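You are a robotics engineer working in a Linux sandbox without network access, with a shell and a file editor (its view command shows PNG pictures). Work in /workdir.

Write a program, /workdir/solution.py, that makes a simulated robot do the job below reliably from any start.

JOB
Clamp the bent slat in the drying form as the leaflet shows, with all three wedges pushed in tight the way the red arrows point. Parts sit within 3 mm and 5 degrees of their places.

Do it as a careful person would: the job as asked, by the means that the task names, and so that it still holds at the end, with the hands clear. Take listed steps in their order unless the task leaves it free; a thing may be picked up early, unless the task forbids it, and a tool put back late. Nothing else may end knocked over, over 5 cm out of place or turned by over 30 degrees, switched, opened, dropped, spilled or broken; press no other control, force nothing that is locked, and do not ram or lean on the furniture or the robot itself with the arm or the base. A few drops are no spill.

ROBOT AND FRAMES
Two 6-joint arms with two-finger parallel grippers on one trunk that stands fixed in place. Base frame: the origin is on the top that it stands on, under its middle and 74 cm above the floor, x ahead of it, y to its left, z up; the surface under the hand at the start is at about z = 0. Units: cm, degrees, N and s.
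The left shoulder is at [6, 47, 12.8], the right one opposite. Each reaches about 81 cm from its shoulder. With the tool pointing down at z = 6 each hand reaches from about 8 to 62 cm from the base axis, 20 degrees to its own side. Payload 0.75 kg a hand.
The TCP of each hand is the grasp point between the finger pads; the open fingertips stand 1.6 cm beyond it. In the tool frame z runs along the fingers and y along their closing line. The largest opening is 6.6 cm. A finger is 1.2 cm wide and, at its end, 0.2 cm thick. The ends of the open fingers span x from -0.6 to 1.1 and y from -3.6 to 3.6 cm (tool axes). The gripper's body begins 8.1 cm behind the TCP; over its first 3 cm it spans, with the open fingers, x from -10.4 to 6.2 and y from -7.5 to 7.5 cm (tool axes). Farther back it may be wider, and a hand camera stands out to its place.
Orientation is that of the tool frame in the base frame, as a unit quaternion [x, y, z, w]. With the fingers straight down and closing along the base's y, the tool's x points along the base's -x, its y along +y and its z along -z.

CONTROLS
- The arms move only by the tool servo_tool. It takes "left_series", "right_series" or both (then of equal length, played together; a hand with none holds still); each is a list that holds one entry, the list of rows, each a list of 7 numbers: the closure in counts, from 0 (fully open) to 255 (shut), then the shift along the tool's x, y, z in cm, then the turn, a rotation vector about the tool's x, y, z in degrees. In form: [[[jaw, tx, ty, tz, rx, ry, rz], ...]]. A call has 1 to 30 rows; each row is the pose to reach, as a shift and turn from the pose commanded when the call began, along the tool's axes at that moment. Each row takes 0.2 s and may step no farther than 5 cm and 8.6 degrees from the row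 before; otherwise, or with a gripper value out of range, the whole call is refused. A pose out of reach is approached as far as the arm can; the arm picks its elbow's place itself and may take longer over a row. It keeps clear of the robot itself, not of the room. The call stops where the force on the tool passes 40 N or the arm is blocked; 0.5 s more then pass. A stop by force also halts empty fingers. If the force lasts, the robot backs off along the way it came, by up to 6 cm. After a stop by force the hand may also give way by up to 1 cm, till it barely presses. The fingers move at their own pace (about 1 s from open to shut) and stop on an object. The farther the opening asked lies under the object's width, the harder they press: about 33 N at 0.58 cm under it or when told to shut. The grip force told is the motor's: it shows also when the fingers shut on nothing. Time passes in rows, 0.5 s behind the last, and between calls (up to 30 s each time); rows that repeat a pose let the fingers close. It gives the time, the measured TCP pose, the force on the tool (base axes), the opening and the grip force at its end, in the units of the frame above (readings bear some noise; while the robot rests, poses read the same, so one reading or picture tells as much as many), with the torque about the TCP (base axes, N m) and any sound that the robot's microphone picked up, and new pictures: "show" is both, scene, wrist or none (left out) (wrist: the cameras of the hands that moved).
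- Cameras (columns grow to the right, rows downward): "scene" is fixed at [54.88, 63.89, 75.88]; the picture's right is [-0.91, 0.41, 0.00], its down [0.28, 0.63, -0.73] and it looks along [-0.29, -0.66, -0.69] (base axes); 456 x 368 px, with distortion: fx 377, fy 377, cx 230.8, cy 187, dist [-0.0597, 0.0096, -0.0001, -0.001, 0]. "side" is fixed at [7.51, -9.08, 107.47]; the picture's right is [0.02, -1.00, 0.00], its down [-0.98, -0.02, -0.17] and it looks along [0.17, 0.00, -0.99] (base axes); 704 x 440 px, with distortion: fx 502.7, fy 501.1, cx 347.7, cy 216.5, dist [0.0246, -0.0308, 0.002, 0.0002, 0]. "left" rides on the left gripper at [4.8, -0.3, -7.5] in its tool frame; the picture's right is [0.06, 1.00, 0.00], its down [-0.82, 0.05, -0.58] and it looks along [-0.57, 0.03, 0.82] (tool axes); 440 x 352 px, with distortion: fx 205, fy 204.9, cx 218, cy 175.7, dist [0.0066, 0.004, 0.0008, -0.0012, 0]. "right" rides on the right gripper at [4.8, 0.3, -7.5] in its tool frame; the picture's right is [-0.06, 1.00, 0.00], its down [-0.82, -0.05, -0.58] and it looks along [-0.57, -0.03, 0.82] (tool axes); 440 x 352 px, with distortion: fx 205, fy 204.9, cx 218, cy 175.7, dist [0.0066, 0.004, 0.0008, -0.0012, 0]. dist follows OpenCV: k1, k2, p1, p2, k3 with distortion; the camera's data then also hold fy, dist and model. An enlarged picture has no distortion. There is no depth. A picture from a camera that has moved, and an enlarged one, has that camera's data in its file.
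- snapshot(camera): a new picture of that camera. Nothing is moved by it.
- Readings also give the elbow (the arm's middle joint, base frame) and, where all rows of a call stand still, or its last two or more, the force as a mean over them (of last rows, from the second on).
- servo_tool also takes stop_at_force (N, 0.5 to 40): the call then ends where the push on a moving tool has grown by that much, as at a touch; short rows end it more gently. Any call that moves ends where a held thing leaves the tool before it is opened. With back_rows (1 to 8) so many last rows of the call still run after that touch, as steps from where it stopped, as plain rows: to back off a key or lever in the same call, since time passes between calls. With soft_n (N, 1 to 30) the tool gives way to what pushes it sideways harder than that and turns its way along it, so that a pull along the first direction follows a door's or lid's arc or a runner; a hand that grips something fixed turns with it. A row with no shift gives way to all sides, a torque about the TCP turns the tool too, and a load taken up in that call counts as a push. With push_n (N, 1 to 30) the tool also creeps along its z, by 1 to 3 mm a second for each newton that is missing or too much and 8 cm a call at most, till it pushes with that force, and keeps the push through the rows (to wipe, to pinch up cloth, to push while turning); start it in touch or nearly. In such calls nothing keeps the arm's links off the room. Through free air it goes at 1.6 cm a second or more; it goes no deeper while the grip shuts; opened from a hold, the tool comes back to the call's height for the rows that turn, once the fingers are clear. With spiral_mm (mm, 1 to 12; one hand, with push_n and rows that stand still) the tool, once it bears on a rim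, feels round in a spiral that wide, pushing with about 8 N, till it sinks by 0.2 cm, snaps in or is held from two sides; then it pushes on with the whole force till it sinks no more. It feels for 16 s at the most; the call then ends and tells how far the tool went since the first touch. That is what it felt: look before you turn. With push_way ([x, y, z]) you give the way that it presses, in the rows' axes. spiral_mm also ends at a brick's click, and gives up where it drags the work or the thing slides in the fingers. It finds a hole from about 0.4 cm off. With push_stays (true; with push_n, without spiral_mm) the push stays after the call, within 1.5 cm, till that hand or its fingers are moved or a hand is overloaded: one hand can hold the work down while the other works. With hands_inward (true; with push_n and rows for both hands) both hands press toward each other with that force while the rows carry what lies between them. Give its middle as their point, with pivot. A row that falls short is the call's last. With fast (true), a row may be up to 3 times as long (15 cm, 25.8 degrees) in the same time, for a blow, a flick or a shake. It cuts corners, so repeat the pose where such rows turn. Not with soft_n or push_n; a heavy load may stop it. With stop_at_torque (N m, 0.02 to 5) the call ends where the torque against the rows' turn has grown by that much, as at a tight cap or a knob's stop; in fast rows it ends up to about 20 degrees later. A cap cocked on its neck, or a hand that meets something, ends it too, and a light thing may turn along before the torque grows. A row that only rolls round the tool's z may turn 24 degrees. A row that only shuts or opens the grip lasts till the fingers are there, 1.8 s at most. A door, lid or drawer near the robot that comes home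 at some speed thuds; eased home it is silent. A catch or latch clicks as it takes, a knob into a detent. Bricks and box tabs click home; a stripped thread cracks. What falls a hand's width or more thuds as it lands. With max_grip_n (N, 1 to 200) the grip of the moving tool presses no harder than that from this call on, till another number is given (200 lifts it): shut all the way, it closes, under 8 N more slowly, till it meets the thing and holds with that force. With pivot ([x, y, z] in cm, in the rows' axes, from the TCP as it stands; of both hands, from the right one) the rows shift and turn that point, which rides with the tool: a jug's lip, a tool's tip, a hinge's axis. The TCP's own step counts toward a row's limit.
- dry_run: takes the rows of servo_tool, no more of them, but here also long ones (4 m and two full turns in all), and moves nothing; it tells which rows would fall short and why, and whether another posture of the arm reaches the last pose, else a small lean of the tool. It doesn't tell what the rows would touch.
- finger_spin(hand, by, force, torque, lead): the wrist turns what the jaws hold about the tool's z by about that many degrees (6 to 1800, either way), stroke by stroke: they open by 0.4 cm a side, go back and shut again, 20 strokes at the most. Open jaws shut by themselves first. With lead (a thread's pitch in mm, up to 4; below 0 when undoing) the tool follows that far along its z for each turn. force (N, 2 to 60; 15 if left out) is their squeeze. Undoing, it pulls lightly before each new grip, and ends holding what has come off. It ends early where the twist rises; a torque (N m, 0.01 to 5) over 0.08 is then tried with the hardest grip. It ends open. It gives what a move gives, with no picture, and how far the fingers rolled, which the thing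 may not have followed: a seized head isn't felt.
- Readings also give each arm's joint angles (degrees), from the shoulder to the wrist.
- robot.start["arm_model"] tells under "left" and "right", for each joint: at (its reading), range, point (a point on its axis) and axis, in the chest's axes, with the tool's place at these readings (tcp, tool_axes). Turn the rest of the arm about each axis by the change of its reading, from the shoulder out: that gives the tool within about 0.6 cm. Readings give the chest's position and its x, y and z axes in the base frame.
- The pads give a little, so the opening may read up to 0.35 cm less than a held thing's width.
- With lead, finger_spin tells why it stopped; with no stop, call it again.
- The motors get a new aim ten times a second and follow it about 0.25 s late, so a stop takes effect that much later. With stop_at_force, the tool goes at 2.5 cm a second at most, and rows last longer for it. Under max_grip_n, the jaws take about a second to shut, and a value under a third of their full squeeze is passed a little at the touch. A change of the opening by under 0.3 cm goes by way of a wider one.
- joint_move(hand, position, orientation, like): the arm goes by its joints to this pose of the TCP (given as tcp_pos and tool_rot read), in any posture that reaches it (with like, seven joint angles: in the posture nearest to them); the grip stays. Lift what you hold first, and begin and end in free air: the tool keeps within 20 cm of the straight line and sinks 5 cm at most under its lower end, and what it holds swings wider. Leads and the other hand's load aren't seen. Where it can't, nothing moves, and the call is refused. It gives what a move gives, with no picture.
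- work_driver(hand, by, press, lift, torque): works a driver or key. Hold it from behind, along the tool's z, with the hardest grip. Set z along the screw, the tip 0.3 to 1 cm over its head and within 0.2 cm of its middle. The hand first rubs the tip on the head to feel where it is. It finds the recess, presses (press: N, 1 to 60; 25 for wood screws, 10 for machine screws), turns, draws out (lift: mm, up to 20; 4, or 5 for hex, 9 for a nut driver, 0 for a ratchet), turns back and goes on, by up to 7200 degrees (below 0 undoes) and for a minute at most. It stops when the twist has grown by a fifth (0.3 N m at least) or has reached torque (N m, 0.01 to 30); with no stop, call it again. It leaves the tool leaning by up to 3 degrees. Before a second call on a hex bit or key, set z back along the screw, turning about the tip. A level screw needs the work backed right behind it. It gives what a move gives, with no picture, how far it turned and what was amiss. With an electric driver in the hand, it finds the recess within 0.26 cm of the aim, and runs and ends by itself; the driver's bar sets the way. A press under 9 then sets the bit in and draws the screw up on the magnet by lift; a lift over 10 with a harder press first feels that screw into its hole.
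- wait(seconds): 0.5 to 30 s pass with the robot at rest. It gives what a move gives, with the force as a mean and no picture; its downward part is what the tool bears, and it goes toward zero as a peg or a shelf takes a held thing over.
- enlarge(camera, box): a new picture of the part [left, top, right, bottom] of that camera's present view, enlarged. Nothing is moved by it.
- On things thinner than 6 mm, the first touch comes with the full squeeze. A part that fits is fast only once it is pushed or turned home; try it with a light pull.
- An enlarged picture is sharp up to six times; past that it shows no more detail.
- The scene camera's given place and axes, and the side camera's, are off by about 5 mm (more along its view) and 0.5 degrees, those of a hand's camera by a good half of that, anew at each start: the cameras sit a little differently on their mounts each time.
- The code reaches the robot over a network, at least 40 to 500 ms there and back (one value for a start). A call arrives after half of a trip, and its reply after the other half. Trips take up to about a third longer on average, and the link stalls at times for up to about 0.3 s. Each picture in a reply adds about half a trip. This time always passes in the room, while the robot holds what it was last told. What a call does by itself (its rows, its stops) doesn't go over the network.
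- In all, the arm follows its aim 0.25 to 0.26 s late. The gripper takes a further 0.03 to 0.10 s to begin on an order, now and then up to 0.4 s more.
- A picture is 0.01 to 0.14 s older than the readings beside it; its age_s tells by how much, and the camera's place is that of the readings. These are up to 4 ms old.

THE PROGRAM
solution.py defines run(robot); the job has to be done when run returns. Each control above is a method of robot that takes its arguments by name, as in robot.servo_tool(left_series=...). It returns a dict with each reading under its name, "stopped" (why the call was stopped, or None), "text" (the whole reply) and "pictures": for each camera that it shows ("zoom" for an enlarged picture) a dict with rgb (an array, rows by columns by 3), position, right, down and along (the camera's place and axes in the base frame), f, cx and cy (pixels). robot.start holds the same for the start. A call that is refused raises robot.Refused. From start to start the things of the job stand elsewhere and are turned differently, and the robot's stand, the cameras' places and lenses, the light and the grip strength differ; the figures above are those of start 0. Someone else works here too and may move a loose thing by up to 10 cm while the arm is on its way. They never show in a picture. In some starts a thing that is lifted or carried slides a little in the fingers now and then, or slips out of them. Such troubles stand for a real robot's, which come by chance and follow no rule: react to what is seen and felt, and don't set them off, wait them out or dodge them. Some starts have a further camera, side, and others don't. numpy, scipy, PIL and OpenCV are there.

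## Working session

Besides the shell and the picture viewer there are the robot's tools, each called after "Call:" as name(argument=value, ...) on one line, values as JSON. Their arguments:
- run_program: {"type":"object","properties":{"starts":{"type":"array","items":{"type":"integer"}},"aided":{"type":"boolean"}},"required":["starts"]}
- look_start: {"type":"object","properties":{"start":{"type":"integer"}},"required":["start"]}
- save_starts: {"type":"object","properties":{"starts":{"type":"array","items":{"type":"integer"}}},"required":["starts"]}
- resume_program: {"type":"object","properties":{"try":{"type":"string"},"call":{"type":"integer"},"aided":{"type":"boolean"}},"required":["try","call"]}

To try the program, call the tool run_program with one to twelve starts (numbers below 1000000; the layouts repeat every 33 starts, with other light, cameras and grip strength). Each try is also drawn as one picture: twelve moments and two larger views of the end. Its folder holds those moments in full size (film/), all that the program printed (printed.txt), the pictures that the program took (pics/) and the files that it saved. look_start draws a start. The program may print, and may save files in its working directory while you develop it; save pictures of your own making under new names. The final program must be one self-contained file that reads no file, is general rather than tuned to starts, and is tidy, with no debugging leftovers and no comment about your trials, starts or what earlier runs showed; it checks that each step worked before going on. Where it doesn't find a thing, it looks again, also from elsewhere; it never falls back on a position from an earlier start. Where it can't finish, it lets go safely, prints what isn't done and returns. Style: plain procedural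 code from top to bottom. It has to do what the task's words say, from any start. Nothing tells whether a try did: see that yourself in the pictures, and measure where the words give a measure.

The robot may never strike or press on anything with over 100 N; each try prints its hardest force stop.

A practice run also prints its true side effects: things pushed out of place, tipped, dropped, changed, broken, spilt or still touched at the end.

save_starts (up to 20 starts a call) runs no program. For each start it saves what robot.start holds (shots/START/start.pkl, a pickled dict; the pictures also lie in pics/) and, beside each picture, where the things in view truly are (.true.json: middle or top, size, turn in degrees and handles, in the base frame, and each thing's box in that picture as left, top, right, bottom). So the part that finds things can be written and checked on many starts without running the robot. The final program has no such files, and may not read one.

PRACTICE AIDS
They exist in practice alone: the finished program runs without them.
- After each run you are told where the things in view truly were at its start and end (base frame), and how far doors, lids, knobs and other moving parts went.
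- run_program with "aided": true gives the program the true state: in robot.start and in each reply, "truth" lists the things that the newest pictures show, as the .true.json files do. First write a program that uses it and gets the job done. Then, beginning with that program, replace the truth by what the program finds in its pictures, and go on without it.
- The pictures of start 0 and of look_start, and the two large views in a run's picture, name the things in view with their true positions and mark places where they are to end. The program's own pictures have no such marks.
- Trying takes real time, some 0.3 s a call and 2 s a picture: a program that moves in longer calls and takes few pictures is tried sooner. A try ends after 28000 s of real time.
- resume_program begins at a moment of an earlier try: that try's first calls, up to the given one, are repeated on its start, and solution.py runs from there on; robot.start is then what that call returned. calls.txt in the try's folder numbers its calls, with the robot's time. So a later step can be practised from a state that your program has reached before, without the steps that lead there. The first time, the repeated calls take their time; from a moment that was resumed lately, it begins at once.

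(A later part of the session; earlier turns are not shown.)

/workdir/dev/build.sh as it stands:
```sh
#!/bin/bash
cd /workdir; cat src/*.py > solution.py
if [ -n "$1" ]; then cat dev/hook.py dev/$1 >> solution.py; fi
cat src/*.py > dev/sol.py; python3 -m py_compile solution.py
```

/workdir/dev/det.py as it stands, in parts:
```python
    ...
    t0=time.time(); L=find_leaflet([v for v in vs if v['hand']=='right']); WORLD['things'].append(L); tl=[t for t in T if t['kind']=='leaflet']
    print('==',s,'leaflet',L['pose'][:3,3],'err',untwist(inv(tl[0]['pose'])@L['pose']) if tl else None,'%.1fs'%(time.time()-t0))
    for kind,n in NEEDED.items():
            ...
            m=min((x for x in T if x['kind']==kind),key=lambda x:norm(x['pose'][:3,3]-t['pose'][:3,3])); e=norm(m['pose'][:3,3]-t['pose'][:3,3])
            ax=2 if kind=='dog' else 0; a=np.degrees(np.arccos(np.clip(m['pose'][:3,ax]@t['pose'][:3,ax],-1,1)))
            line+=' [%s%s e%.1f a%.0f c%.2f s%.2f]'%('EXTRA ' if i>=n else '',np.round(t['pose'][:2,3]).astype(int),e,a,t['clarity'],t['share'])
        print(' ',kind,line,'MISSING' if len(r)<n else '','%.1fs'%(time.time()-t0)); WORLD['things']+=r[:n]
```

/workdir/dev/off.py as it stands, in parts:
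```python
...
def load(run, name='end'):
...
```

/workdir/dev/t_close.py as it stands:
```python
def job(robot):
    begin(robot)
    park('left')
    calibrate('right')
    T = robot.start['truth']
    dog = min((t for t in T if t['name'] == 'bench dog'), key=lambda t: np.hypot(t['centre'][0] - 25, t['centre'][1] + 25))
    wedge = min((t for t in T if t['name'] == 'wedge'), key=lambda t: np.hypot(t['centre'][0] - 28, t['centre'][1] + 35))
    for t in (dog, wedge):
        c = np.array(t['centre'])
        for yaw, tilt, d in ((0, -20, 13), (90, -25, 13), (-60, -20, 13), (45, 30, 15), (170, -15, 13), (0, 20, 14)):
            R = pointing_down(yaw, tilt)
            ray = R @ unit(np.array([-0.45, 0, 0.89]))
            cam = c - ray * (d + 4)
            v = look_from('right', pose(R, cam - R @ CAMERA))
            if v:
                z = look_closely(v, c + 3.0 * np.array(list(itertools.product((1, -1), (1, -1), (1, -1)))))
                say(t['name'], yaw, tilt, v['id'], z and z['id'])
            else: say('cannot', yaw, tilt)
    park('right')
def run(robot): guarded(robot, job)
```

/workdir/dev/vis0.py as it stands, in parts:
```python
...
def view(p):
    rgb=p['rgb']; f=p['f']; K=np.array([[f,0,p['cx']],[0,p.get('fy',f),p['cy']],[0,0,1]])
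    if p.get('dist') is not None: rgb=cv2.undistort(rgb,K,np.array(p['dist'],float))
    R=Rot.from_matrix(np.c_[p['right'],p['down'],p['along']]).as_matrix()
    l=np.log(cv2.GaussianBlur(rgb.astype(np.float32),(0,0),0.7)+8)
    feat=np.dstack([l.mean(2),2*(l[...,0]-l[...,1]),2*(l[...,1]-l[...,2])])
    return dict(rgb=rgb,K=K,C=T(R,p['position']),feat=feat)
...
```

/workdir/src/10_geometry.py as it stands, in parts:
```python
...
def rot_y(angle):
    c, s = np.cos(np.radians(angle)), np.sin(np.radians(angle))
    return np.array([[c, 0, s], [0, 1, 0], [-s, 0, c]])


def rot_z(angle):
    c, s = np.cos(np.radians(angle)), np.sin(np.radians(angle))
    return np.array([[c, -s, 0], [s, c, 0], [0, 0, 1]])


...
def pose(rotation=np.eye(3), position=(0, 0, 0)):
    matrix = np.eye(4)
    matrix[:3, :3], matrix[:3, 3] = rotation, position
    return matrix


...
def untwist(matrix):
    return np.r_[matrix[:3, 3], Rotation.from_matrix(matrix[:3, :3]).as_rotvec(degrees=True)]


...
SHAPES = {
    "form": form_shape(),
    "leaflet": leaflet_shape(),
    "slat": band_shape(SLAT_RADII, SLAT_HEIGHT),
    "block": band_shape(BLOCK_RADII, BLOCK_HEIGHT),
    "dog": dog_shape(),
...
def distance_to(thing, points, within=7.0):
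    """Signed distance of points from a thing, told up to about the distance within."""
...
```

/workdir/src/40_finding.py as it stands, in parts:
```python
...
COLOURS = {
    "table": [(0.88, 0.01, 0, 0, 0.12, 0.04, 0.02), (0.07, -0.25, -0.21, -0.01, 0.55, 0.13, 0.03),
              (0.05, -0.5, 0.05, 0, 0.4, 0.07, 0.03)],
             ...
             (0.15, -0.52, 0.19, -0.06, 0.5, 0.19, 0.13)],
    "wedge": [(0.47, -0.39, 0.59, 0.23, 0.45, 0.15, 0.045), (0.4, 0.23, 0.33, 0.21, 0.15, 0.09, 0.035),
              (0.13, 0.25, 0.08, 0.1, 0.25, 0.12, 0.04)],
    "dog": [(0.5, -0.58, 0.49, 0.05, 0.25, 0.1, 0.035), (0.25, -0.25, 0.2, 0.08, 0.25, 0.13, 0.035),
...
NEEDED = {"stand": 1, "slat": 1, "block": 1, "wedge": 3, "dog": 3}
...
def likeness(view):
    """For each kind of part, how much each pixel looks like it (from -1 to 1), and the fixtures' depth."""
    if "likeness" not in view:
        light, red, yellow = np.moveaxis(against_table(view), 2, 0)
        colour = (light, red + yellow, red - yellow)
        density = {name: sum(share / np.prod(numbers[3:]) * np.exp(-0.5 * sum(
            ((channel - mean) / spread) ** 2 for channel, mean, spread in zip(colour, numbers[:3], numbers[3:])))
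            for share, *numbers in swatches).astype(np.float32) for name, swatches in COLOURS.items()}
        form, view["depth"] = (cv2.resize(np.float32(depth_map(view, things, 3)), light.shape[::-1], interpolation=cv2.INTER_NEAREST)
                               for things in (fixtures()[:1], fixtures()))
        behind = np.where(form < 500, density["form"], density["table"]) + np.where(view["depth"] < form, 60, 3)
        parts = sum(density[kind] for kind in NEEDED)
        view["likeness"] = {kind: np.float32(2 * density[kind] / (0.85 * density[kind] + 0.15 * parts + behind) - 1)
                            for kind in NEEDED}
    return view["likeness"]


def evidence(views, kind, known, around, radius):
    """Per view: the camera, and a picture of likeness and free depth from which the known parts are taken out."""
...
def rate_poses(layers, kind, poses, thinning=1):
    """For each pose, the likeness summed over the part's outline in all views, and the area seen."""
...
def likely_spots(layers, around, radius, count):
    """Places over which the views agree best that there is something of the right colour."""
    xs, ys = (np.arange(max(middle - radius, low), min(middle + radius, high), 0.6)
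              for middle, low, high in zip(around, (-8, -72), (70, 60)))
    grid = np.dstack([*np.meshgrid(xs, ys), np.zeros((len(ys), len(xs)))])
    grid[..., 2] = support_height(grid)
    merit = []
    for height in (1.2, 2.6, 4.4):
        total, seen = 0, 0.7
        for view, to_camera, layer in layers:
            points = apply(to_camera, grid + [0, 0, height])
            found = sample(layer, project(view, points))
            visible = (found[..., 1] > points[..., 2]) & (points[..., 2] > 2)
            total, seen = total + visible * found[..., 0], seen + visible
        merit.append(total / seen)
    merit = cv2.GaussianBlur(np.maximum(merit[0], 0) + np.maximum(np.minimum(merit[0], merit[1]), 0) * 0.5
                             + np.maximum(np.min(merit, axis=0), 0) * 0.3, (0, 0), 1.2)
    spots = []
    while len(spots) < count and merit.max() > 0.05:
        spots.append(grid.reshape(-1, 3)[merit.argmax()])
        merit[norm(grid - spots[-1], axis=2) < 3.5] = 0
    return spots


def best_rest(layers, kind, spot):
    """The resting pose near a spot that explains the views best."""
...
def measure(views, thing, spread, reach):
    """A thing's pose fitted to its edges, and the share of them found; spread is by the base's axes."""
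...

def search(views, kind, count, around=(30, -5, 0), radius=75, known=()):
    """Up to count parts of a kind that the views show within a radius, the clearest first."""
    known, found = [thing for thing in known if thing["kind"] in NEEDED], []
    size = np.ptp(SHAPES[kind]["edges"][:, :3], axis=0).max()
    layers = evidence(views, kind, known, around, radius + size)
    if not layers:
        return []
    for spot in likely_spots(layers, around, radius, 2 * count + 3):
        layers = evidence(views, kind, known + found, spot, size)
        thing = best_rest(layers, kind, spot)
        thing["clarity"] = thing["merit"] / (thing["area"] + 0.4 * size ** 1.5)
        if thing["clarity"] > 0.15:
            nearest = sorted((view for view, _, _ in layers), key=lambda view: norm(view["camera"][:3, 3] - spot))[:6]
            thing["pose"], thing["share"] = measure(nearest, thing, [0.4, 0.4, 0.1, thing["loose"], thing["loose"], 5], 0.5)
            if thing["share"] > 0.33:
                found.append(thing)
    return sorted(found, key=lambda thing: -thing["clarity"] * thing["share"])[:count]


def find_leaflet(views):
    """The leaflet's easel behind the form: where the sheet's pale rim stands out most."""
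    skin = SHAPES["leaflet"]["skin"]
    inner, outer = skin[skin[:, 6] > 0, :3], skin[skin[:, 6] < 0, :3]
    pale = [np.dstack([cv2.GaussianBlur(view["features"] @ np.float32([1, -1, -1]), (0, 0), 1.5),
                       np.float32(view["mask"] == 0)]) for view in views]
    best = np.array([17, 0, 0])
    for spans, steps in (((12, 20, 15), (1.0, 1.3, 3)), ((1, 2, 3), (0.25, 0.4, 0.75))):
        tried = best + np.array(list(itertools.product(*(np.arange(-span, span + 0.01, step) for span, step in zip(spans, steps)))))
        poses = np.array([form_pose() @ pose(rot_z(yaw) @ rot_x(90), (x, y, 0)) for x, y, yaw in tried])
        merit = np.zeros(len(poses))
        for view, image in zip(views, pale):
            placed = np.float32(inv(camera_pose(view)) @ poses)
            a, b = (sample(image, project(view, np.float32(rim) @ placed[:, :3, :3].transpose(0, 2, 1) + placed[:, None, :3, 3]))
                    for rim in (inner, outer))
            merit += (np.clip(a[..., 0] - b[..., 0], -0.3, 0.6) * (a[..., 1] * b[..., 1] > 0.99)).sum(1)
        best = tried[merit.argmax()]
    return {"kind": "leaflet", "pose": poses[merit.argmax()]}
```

View /workdir/v/a.png

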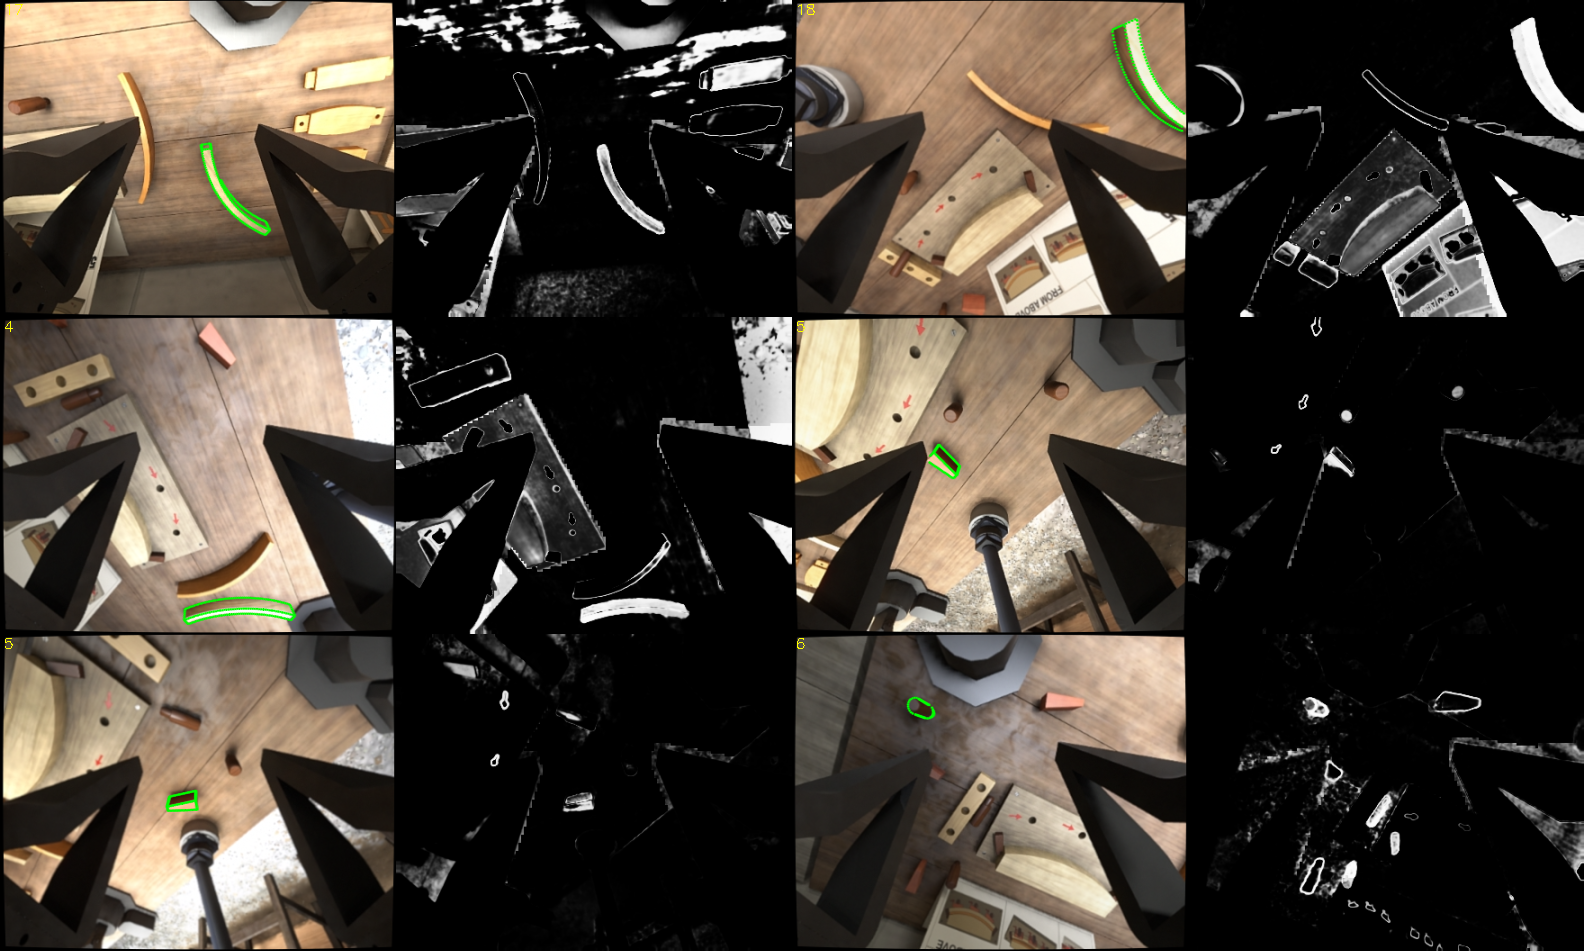

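```bash
cd /workdir && python3 - <<'E'
import pickle,numpy as np
np.set_printoptions(precision=2,suppress=True)
acc=pickle.load(open('dev/acc.pkl','rb'))
for k in ('wedge','dog','slat','block','table'):
    x=acc[k]; x=np.c_[x[:,0],x[:,1]+x[:,2],x[:,1]-x[:,2]]
    for lo,hi in ((-4,-1.8),(-1.8,-1.2),(-1.2,-.7),(.5,.8),(.8,3)):
        y=x[(x[:,0]>lo)&(x[:,0]<=hi)]
        if len(y)>20: print(k,lo,hi,'%.3f'%(len(y)/len(x)),np.percentile(y[:,1],[10,50,90]),np.percentile(y[:,2],[10,50,90]))
E
```

```text
wedge -1.8 -1.2 0.027 [0.67 0.84 0.96] [0.16 0.23 0.31]
wedge -1.2 -0.7 0.060 [0.48 0.69 0.89] [0.14 0.2  0.27]
wedge 0.5 0.8 0.008 [-0.11 -0.08  0.19] [0.07 0.09 0.17]
wedge 0.8 3 0.002 [-0.17 -0.16 -0.14] [0.04 0.05 0.07]
dog -4 -1.8 0.002 [0.5  0.68 0.87] [-0.    0.07  0.11]
dog -1.8 -1.2 0.101 [0.4  0.57 0.71] [-0.01  0.04  0.1 ]
dog -1.2 -0.7 0.225 [0.32 0.5  0.64] [-0.01  0.05  0.1 ]
dog 0.5 0.8 0.001 [-0.25 -0.19  0.09] [-0.17 -0.01  0.02]
slat -1.8 -1.2 0.018 [0.85 0.97 1.08] [-0.33 -0.26 -0.2 ]
slat -1.2 -0.7 0.277 [0.77 0.92 1.03] [-0.32 -0.27 -0.18]
slat 0.5 0.8 0.002 [-0.37 -0.04  0.26] [-0.24 -0.12  0.03]
block -1.2 -0.7 0.062 [0.27 0.38 0.49] [-0.18 -0.15 -0.11]
block 0.5 0.8 0.255 [-0.35 -0.23 -0.11] [-0.14 -0.11 -0.03]
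table -4 -1.8 0.001 [-0.25 -0.16  0.06] [-0.1  -0.    0.09]
table -1.8 -1.2 0.004 [-0.32 -0.11  0.04] [-0.05  0.    0.07]
table -1.2 -0.7 0.012 [-0.33 -0.16  0.08] [-0.05  0.    0.04]
table 0.5 0.8 0.003 [-0.33 -0.23 -0.17] [-0.05 -0.03 -0.  ]
```

```bash
cd /workdir && python3 - <<'E'
p='src/40_finding.py'; s=open(p).read()
s=s.replace('''    "wedge": [(0.47, -0.39, 0.59, 0.23, 0.45, 0.15, 0.045), (0.4, 0.23, 0.33, 0.21, 0.15, 0.09, 0.035),
              (0.13, 0.25, 0.08, 0.1, 0.25, 0.12, 0.04)],''','''    "wedge": [(0.37, -0.3, 0.57, 0.23, 0.35, 0.13, 0.045), (0.35, 0.23, 0.33, 0.21, 0.15, 0.09, 0.035),
              (0.13, 0.3, 0.05, 0.1, 0.3, 0.14, 0.04), (0.15, -1.35, 0.82, 0.22, 0.45, 0.17, 0.06)],''')
s=s.replace('''(0.07, -0.25, -0.21, -0.01, 0.55, 0.13, 0.03)''','''(0.07, -0.25, -0.25, -0.01, 0.7, 0.13, 0.03)''')
s=s.replace('''np.where(view["depth"] < form, 60, 3)''','''np.where(view["depth"] < form, 60, 0.5)''')
s=s.replace('''        view["likeness"] = {kind: np.float32(2 * density[kind] / (0.85 * density[kind] + 0.15 * parts + behind) - 1)
                            for kind in NEEDED}''','''        rivals = {kind: behind + 0.15 * (parts - density[kind]) for kind in NEEDED}
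        view["likeness"] = {kind: np.float32((density[kind] - rivals[kind]) / (density[kind] + rivals[kind] + 2))
                            for kind in NEEDED}''')
s=s.replace('''    merit = cv2.GaussianBlur(np.maximum(merit[0], 0) + np.maximum(np.minimum(merit[0], merit[1]), 0) * 0.5
                             + np.maximum(np.min(merit, axis=0), 0) * 0.3, (0, 0), 1.2)
''','''    merit = np.tensordot([1, 0.5, 0.3], np.maximum(np.minimum.accumulate(merit) + 0.3, 0), 1)
    merit = cv2.GaussianBlur(merit, (0, 0), 1.2) - 1.3 * cv2.GaussianBlur(merit, (0, 0), 6)
''')
old=s[s.index("def search("):s.index("def find_leaflet")]
new='''def examine(views, kind, spot, known):
    """The part of a kind that best fits the views at a spot, either way round, with a trust from 0 to 1."""
    size = np.ptp(SHAPES[kind]["edges"][:, :3], axis=0).max()
    layers = evidence(views, kind, known, spot, size)
    thing = best_rest(layers, kind, spot)
    clarity = thing["merit"] / (thing["area"] + 0.4 * size ** 1.5)
    if clarity < 0.1:
        return {**thing, "trust": 0}
    nearest = sorted((view for view, _, _ in layers), key=lambda view: norm(view["camera"][:3, 3] - spot))[:5]
    starts = [thing["pose"]]
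    if kind == "wedge" or kind == "dog" and abs(thing["pose"][2, 2]) < 0.2:
        starts.append(pose(rot_z(180) @ thing["pose"][:3, :3], thing["pose"][:3, 3]))
    if kind == "dog" and abs(thing["pose"][2, 2]) > 0.99:
        starts.append(thing["pose"] @ pose(rot_y(180)))
    fits = [measure(nearest, {"kind": kind, "pose": start}, [0.4, 0.4, 0.1, thing["loose"], thing["loose"], 5], 0.5)
            for start in starts]
    merits, _ = rate_poses(layers, kind, np.array([fit[0] for fit in fits]))
    found, share = fits[np.argmax([fit[1] + 0.5 * merit / thing["merit"] + 0.04 * fit[0][2, 2] for fit, merit in zip(fits, merits)])]
    return {"kind": kind, "pose": found, "loose": thing["loose"], "trust": clarity ** 0.5 * share}


def search(views, kind, count, around=(30, -5, 0), radius=75, known=()):
    """Up to count parts of a kind that the views show within a radius, the surest first."""
    known, found = [thing for thing in known if thing["kind"] in NEEDED], []
    layers = evidence(views, kind, known, around, radius)
    for spot in likely_spots(layers, around, radius, 2 * count + 4) if layers else ():
        if all(distance_to(thing, spot[None] + [0, 0, 1.2])[0] > 1.5 for thing in found if thing["trust"] > 0.4):
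            thing = examine(views, kind, spot, known + [other for other in found if other["trust"] > 0.4])
            twins = [other for other in found if norm(other["pose"][:3, 3] - thing["pose"][:3, 3]) < 2.2]
            if thing["trust"] > max([0.15] + [twin["trust"] for twin in twins]):
                found = [other for other in found if not any(other is twin for twin in twins)] + [thing]
        if sum(thing["trust"] > 0.55 for thing in found) >= count:
            break
    return sorted(found, key=lambda thing: -thing["trust"])[:count]


'''
s=s.replace(old,new)
open(p,'w').write(s)
p='dev/det.py'; s=open(p).read()
s=s.replace("c%.2f s%.2f]'","t%.2f]'").replace("t['clarity'],t['share']","t['trust']").replace("ax=2 if kind=='dog' else 0;","ax=2 if kind=='dog' else 0;")
s=s.replace("print(' ',kind,line,'MISSING' if len(r)<n else '','%.1fs'%(time.time()-t0))","print(' ',kind,line,'MISSING' if len(r)<n else '',end='')").replace("print('==',s,'leaflet',L['pose'][:3,3],'err',untwist(inv(tl[0]['pose'])@L['pose']) if tl else None,'%.1fs'%(time.time()-t0))","print('\\n==',s,'L',untwist(inv(tl[0]['pose'])@L['pose'])[[0,2,4]] if tl else None,end='')")
s=s.replace("np.round(t['pose'][:2,3]).astype(int)","np.round(t['pose'][:2,3]).astype(int) if e>1 else ''")
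open(p,'w').write(s)
E
dev/build.sh t_close.py; export OMP_NUM_THREADS=1; time (python3 dev/det.py 1 2 3 6 7 8 > /tmp/a.txt 2>&1 &  python3 dev/det.py 4 5 16 9 10 11 > /tmp/b.txt 2>&1; wait); cat /tmp/a.txt /tmp/b.txt
```

```text
== 1 L [ 0.1  -0.65 -0.64]  stand  [ e0.1 a180 t0.83] [EXTRA [22 53] e89.0 a92 t0.29]   slat  [ e0.1 a0 t0.58] [EXTRA [38 61] e44.0 a65 t0.21]   block  [ e0.1 a0 t0.81] [EXTRA [53 -6] e44.4 a76 t0.20]   wedge  [ e0.1 a1 t0.81] [ e0.1 a0 t0.78] [ e0.0 a0 t0.75]   dog  [ e0.0 a0 t0.70] [ e0.3 a178 t0.60] [ e0.2 a0 t0.55] 
== 2 L [ 0.76  0.12 -0.8 ]  stand  [ e0.3 a180 t0.78] [EXTRA [31 55] e89.7 a89 t0.22]   slat  [ e0.6 a1 t0.52]   block  [[32 33] e1.0 a2 t0.61]   wedge  [ e0.1 a0 t0.83] [ e0.1 a0 t0.67] [ e0.1 a1 t0.55]   dog  [ e0.0 a0 t0.65] [ e0.0 a0 t0.59] [ e0.3 a178 t0.48] 
== 3 L [-0.05  0.12  0.11]  stand  [ e0.1 a0 t0.46]   slat  [ e0.2 a1 t0.52] [EXTRA [39 70] e45.4 a90 t0.21]   block  [ e0.0 a0 t0.61] [EXTRA [16 67] e41.1 a88 t0.18]   wedge  [ e0.2 a0 t0.82] [ e0.0 a0 t0.72] [ e0.5 a168 t0.28]   dog  [ e0.1 a0 t0.70] [ e0.2 a176 t0.70] [ e0.2 a0 t0.50] [EXTRA [ 31 -38] e20.1 a78 t0.34] 
== 6 L [0.1  0.09 0.22]  stand  [ e0.3 a0 t0.69]   slat  [ e0.2 a1 t0.45] [EXTRA [31 68] e48.7 a91 t0.25]   block  [ e0.4 a0 t0.49]   wedge  [ e0.1 a0 t0.79] [ e0.2 a1 t0.67] [ e0.0 a1 t0.67]   dog  [ e0.1 a0 t0.82] [ e0.2 a0 t0.53] [ e0.3 a0 t0.47] [EXTRA [ 29 -41] e17.6 a52 t0.19] 
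== 7 L [ 0.9  -0.69 -0.25]  stand  [ e0.1 a0 t0.79]   slat  [ e0.3 a1 t0.48] [EXTRA [31 69] e44.9 a89 t0.22]   block  [ e0.2 a1 t0.80] [EXTRA [54  5] e34.4 a66 t0.18]   wedge  [ e0.0 a0 t0.84] [ e0.1 a1 t0.79] [ e0.0 a0 t0.70]   dog  [ e0.1 a0 t0.80] [ e0.0 a0 t0.67] [ e0.3 a0 t0.50] [EXTRA [ 39 -42] e29.8 a51 t0.20] 
== 8 L [0.19 0.08 0.22]  stand  [ e0.0 a180 t0.79]   slat  [ e0.2 a1 t0.45]   block  [ e0.2 a0 t0.67] [EXTRA [54  5] e34.0 a63 t0.15]   wedge  [ e0.1 a0 t0.75] [ e0.0 a0 t0.50] [ e0.1 a2 t0.41]   dog  [ e0.1 a0 t0.71] [ e0.1 a0 t0.63] [ e0.2 a0 t0.57] 
== 4 L [ 0.76 -0.08 -0.14]  stand  [ e0.1 a180 t0.60]   slat  [[24 24] e1.7 a3 t0.41] [EXTRA [30 70] e47.5 a90 t0.21]   block  [ e0.3 a0 t0.80] [EXTRA [18 68] e35.7 a82 t0.20]   wedge  [ e0.1 a0 t0.76] [ e0.3 a0 t0.76] [ e0.2 a0 t0.69]   dog  [ e0.1 a0 t0.72] [ e0.1 a0 t0.62] [ e0.1 a0 t0.55] 
== 5 L [-0.28 -0.18 -0.69]  stand  [ e0.0 a0 t0.64] [EXTRA [21 66] e92.0 a89 t0.36]   slat  [ e0.1 a0 t0.53] [EXTRA [30 68] e45.6 a87 t0.24]   block  [ e0.3 a0 t0.76]   wedge  [ e0.0 a0 t0.89] [ e0.1 a0 t0.85] [ e0.1 a0 t0.83]   dog  [ e0.0 a0 t0.83] [ e0.1 a0 t0.65] [ e0.3 a13 t0.61] [EXTRA [ 57 -25] e10.2 a90 t0.22] 
== 16 L None  stand  [ e0.1 a180 t0.76]   slat  [ e0.2 a1 t0.45] [EXTRA [37 61] e46.0 a69 t0.17]   block  [ e0.3 a1 t0.77] [EXTRA [55 -5] e44.5 a107 t0.17]   wedge  [ e0.2 a1 t0.75] [ e0.1 a0 t0.74] [ e0.1 a0 t0.72]   dog  [ e0.1 a0 t0.74] [ e0.1 a1 t0.54] [[ 31 -47] e10.8 a90 t0.29] [EXTRA  e0.1 a0 t0.25] 
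== 9 L [-0.32 -1.07 -0.82]  stand  [ e0.1 a180 t0.68] [EXTRA [21 68] e93.7 a89 t0.37]   slat  [ e0.1 a0 t0.59] [EXTRA [30 69] e46.4 a90 t0.24]   block  [ e0.2 a0 t0.72] [EXTRA [ 53 -10] e54.6 a72 t0.17]   wedge  [ e0.1 a0 t0.77] [ e0.2 a1 t0.77] [ e0.1 a1 t0.76]   dog  [ e0.2 a0 t0.63] [ e0.1 a0 t0.62] [ e0.1 a0 t0.53] 
== 10 L [0.64 0.26 0.59]  stand  [ e0.0 a0 t0.88]   slat  [[30 15] e1.5 a3 t0.45]   block  [[31 32] e1.3 a2 t0.61]   wedge  [ e0.1 a0 t0.87] [ e0.1 a0 t0.86] [ e0.2 a0 t0.81]   dog  [ e0.1 a0 t0.78] [ e0.2 a0 t0.63] [ e0.4 a0 t0.44] 
== 11 L [ 0.29  0.18 -0.2 ]  stand  [ e0.0 a180 t0.88]   slat  [[37 24] e1.2 a2 t0.53] [EXTRA [29 71] e47.5 a85 t0.21]   block  [ e0.2 a0 t0.79]   wedge  [ e0.3 a5 t0.88] [ e0.4 a0 t0.81] [ e0.0 a0 t0.79]   dog  [ e0.0 a0 t0.81] [ e0.0 a0 t0.76] [ e0.0 a0 t0.74] [EXTRA [ 28 -17] e19.9 a0 t0.15] 
real	2m42.820s
user	4m46.841s
sys	0m1.481s
```

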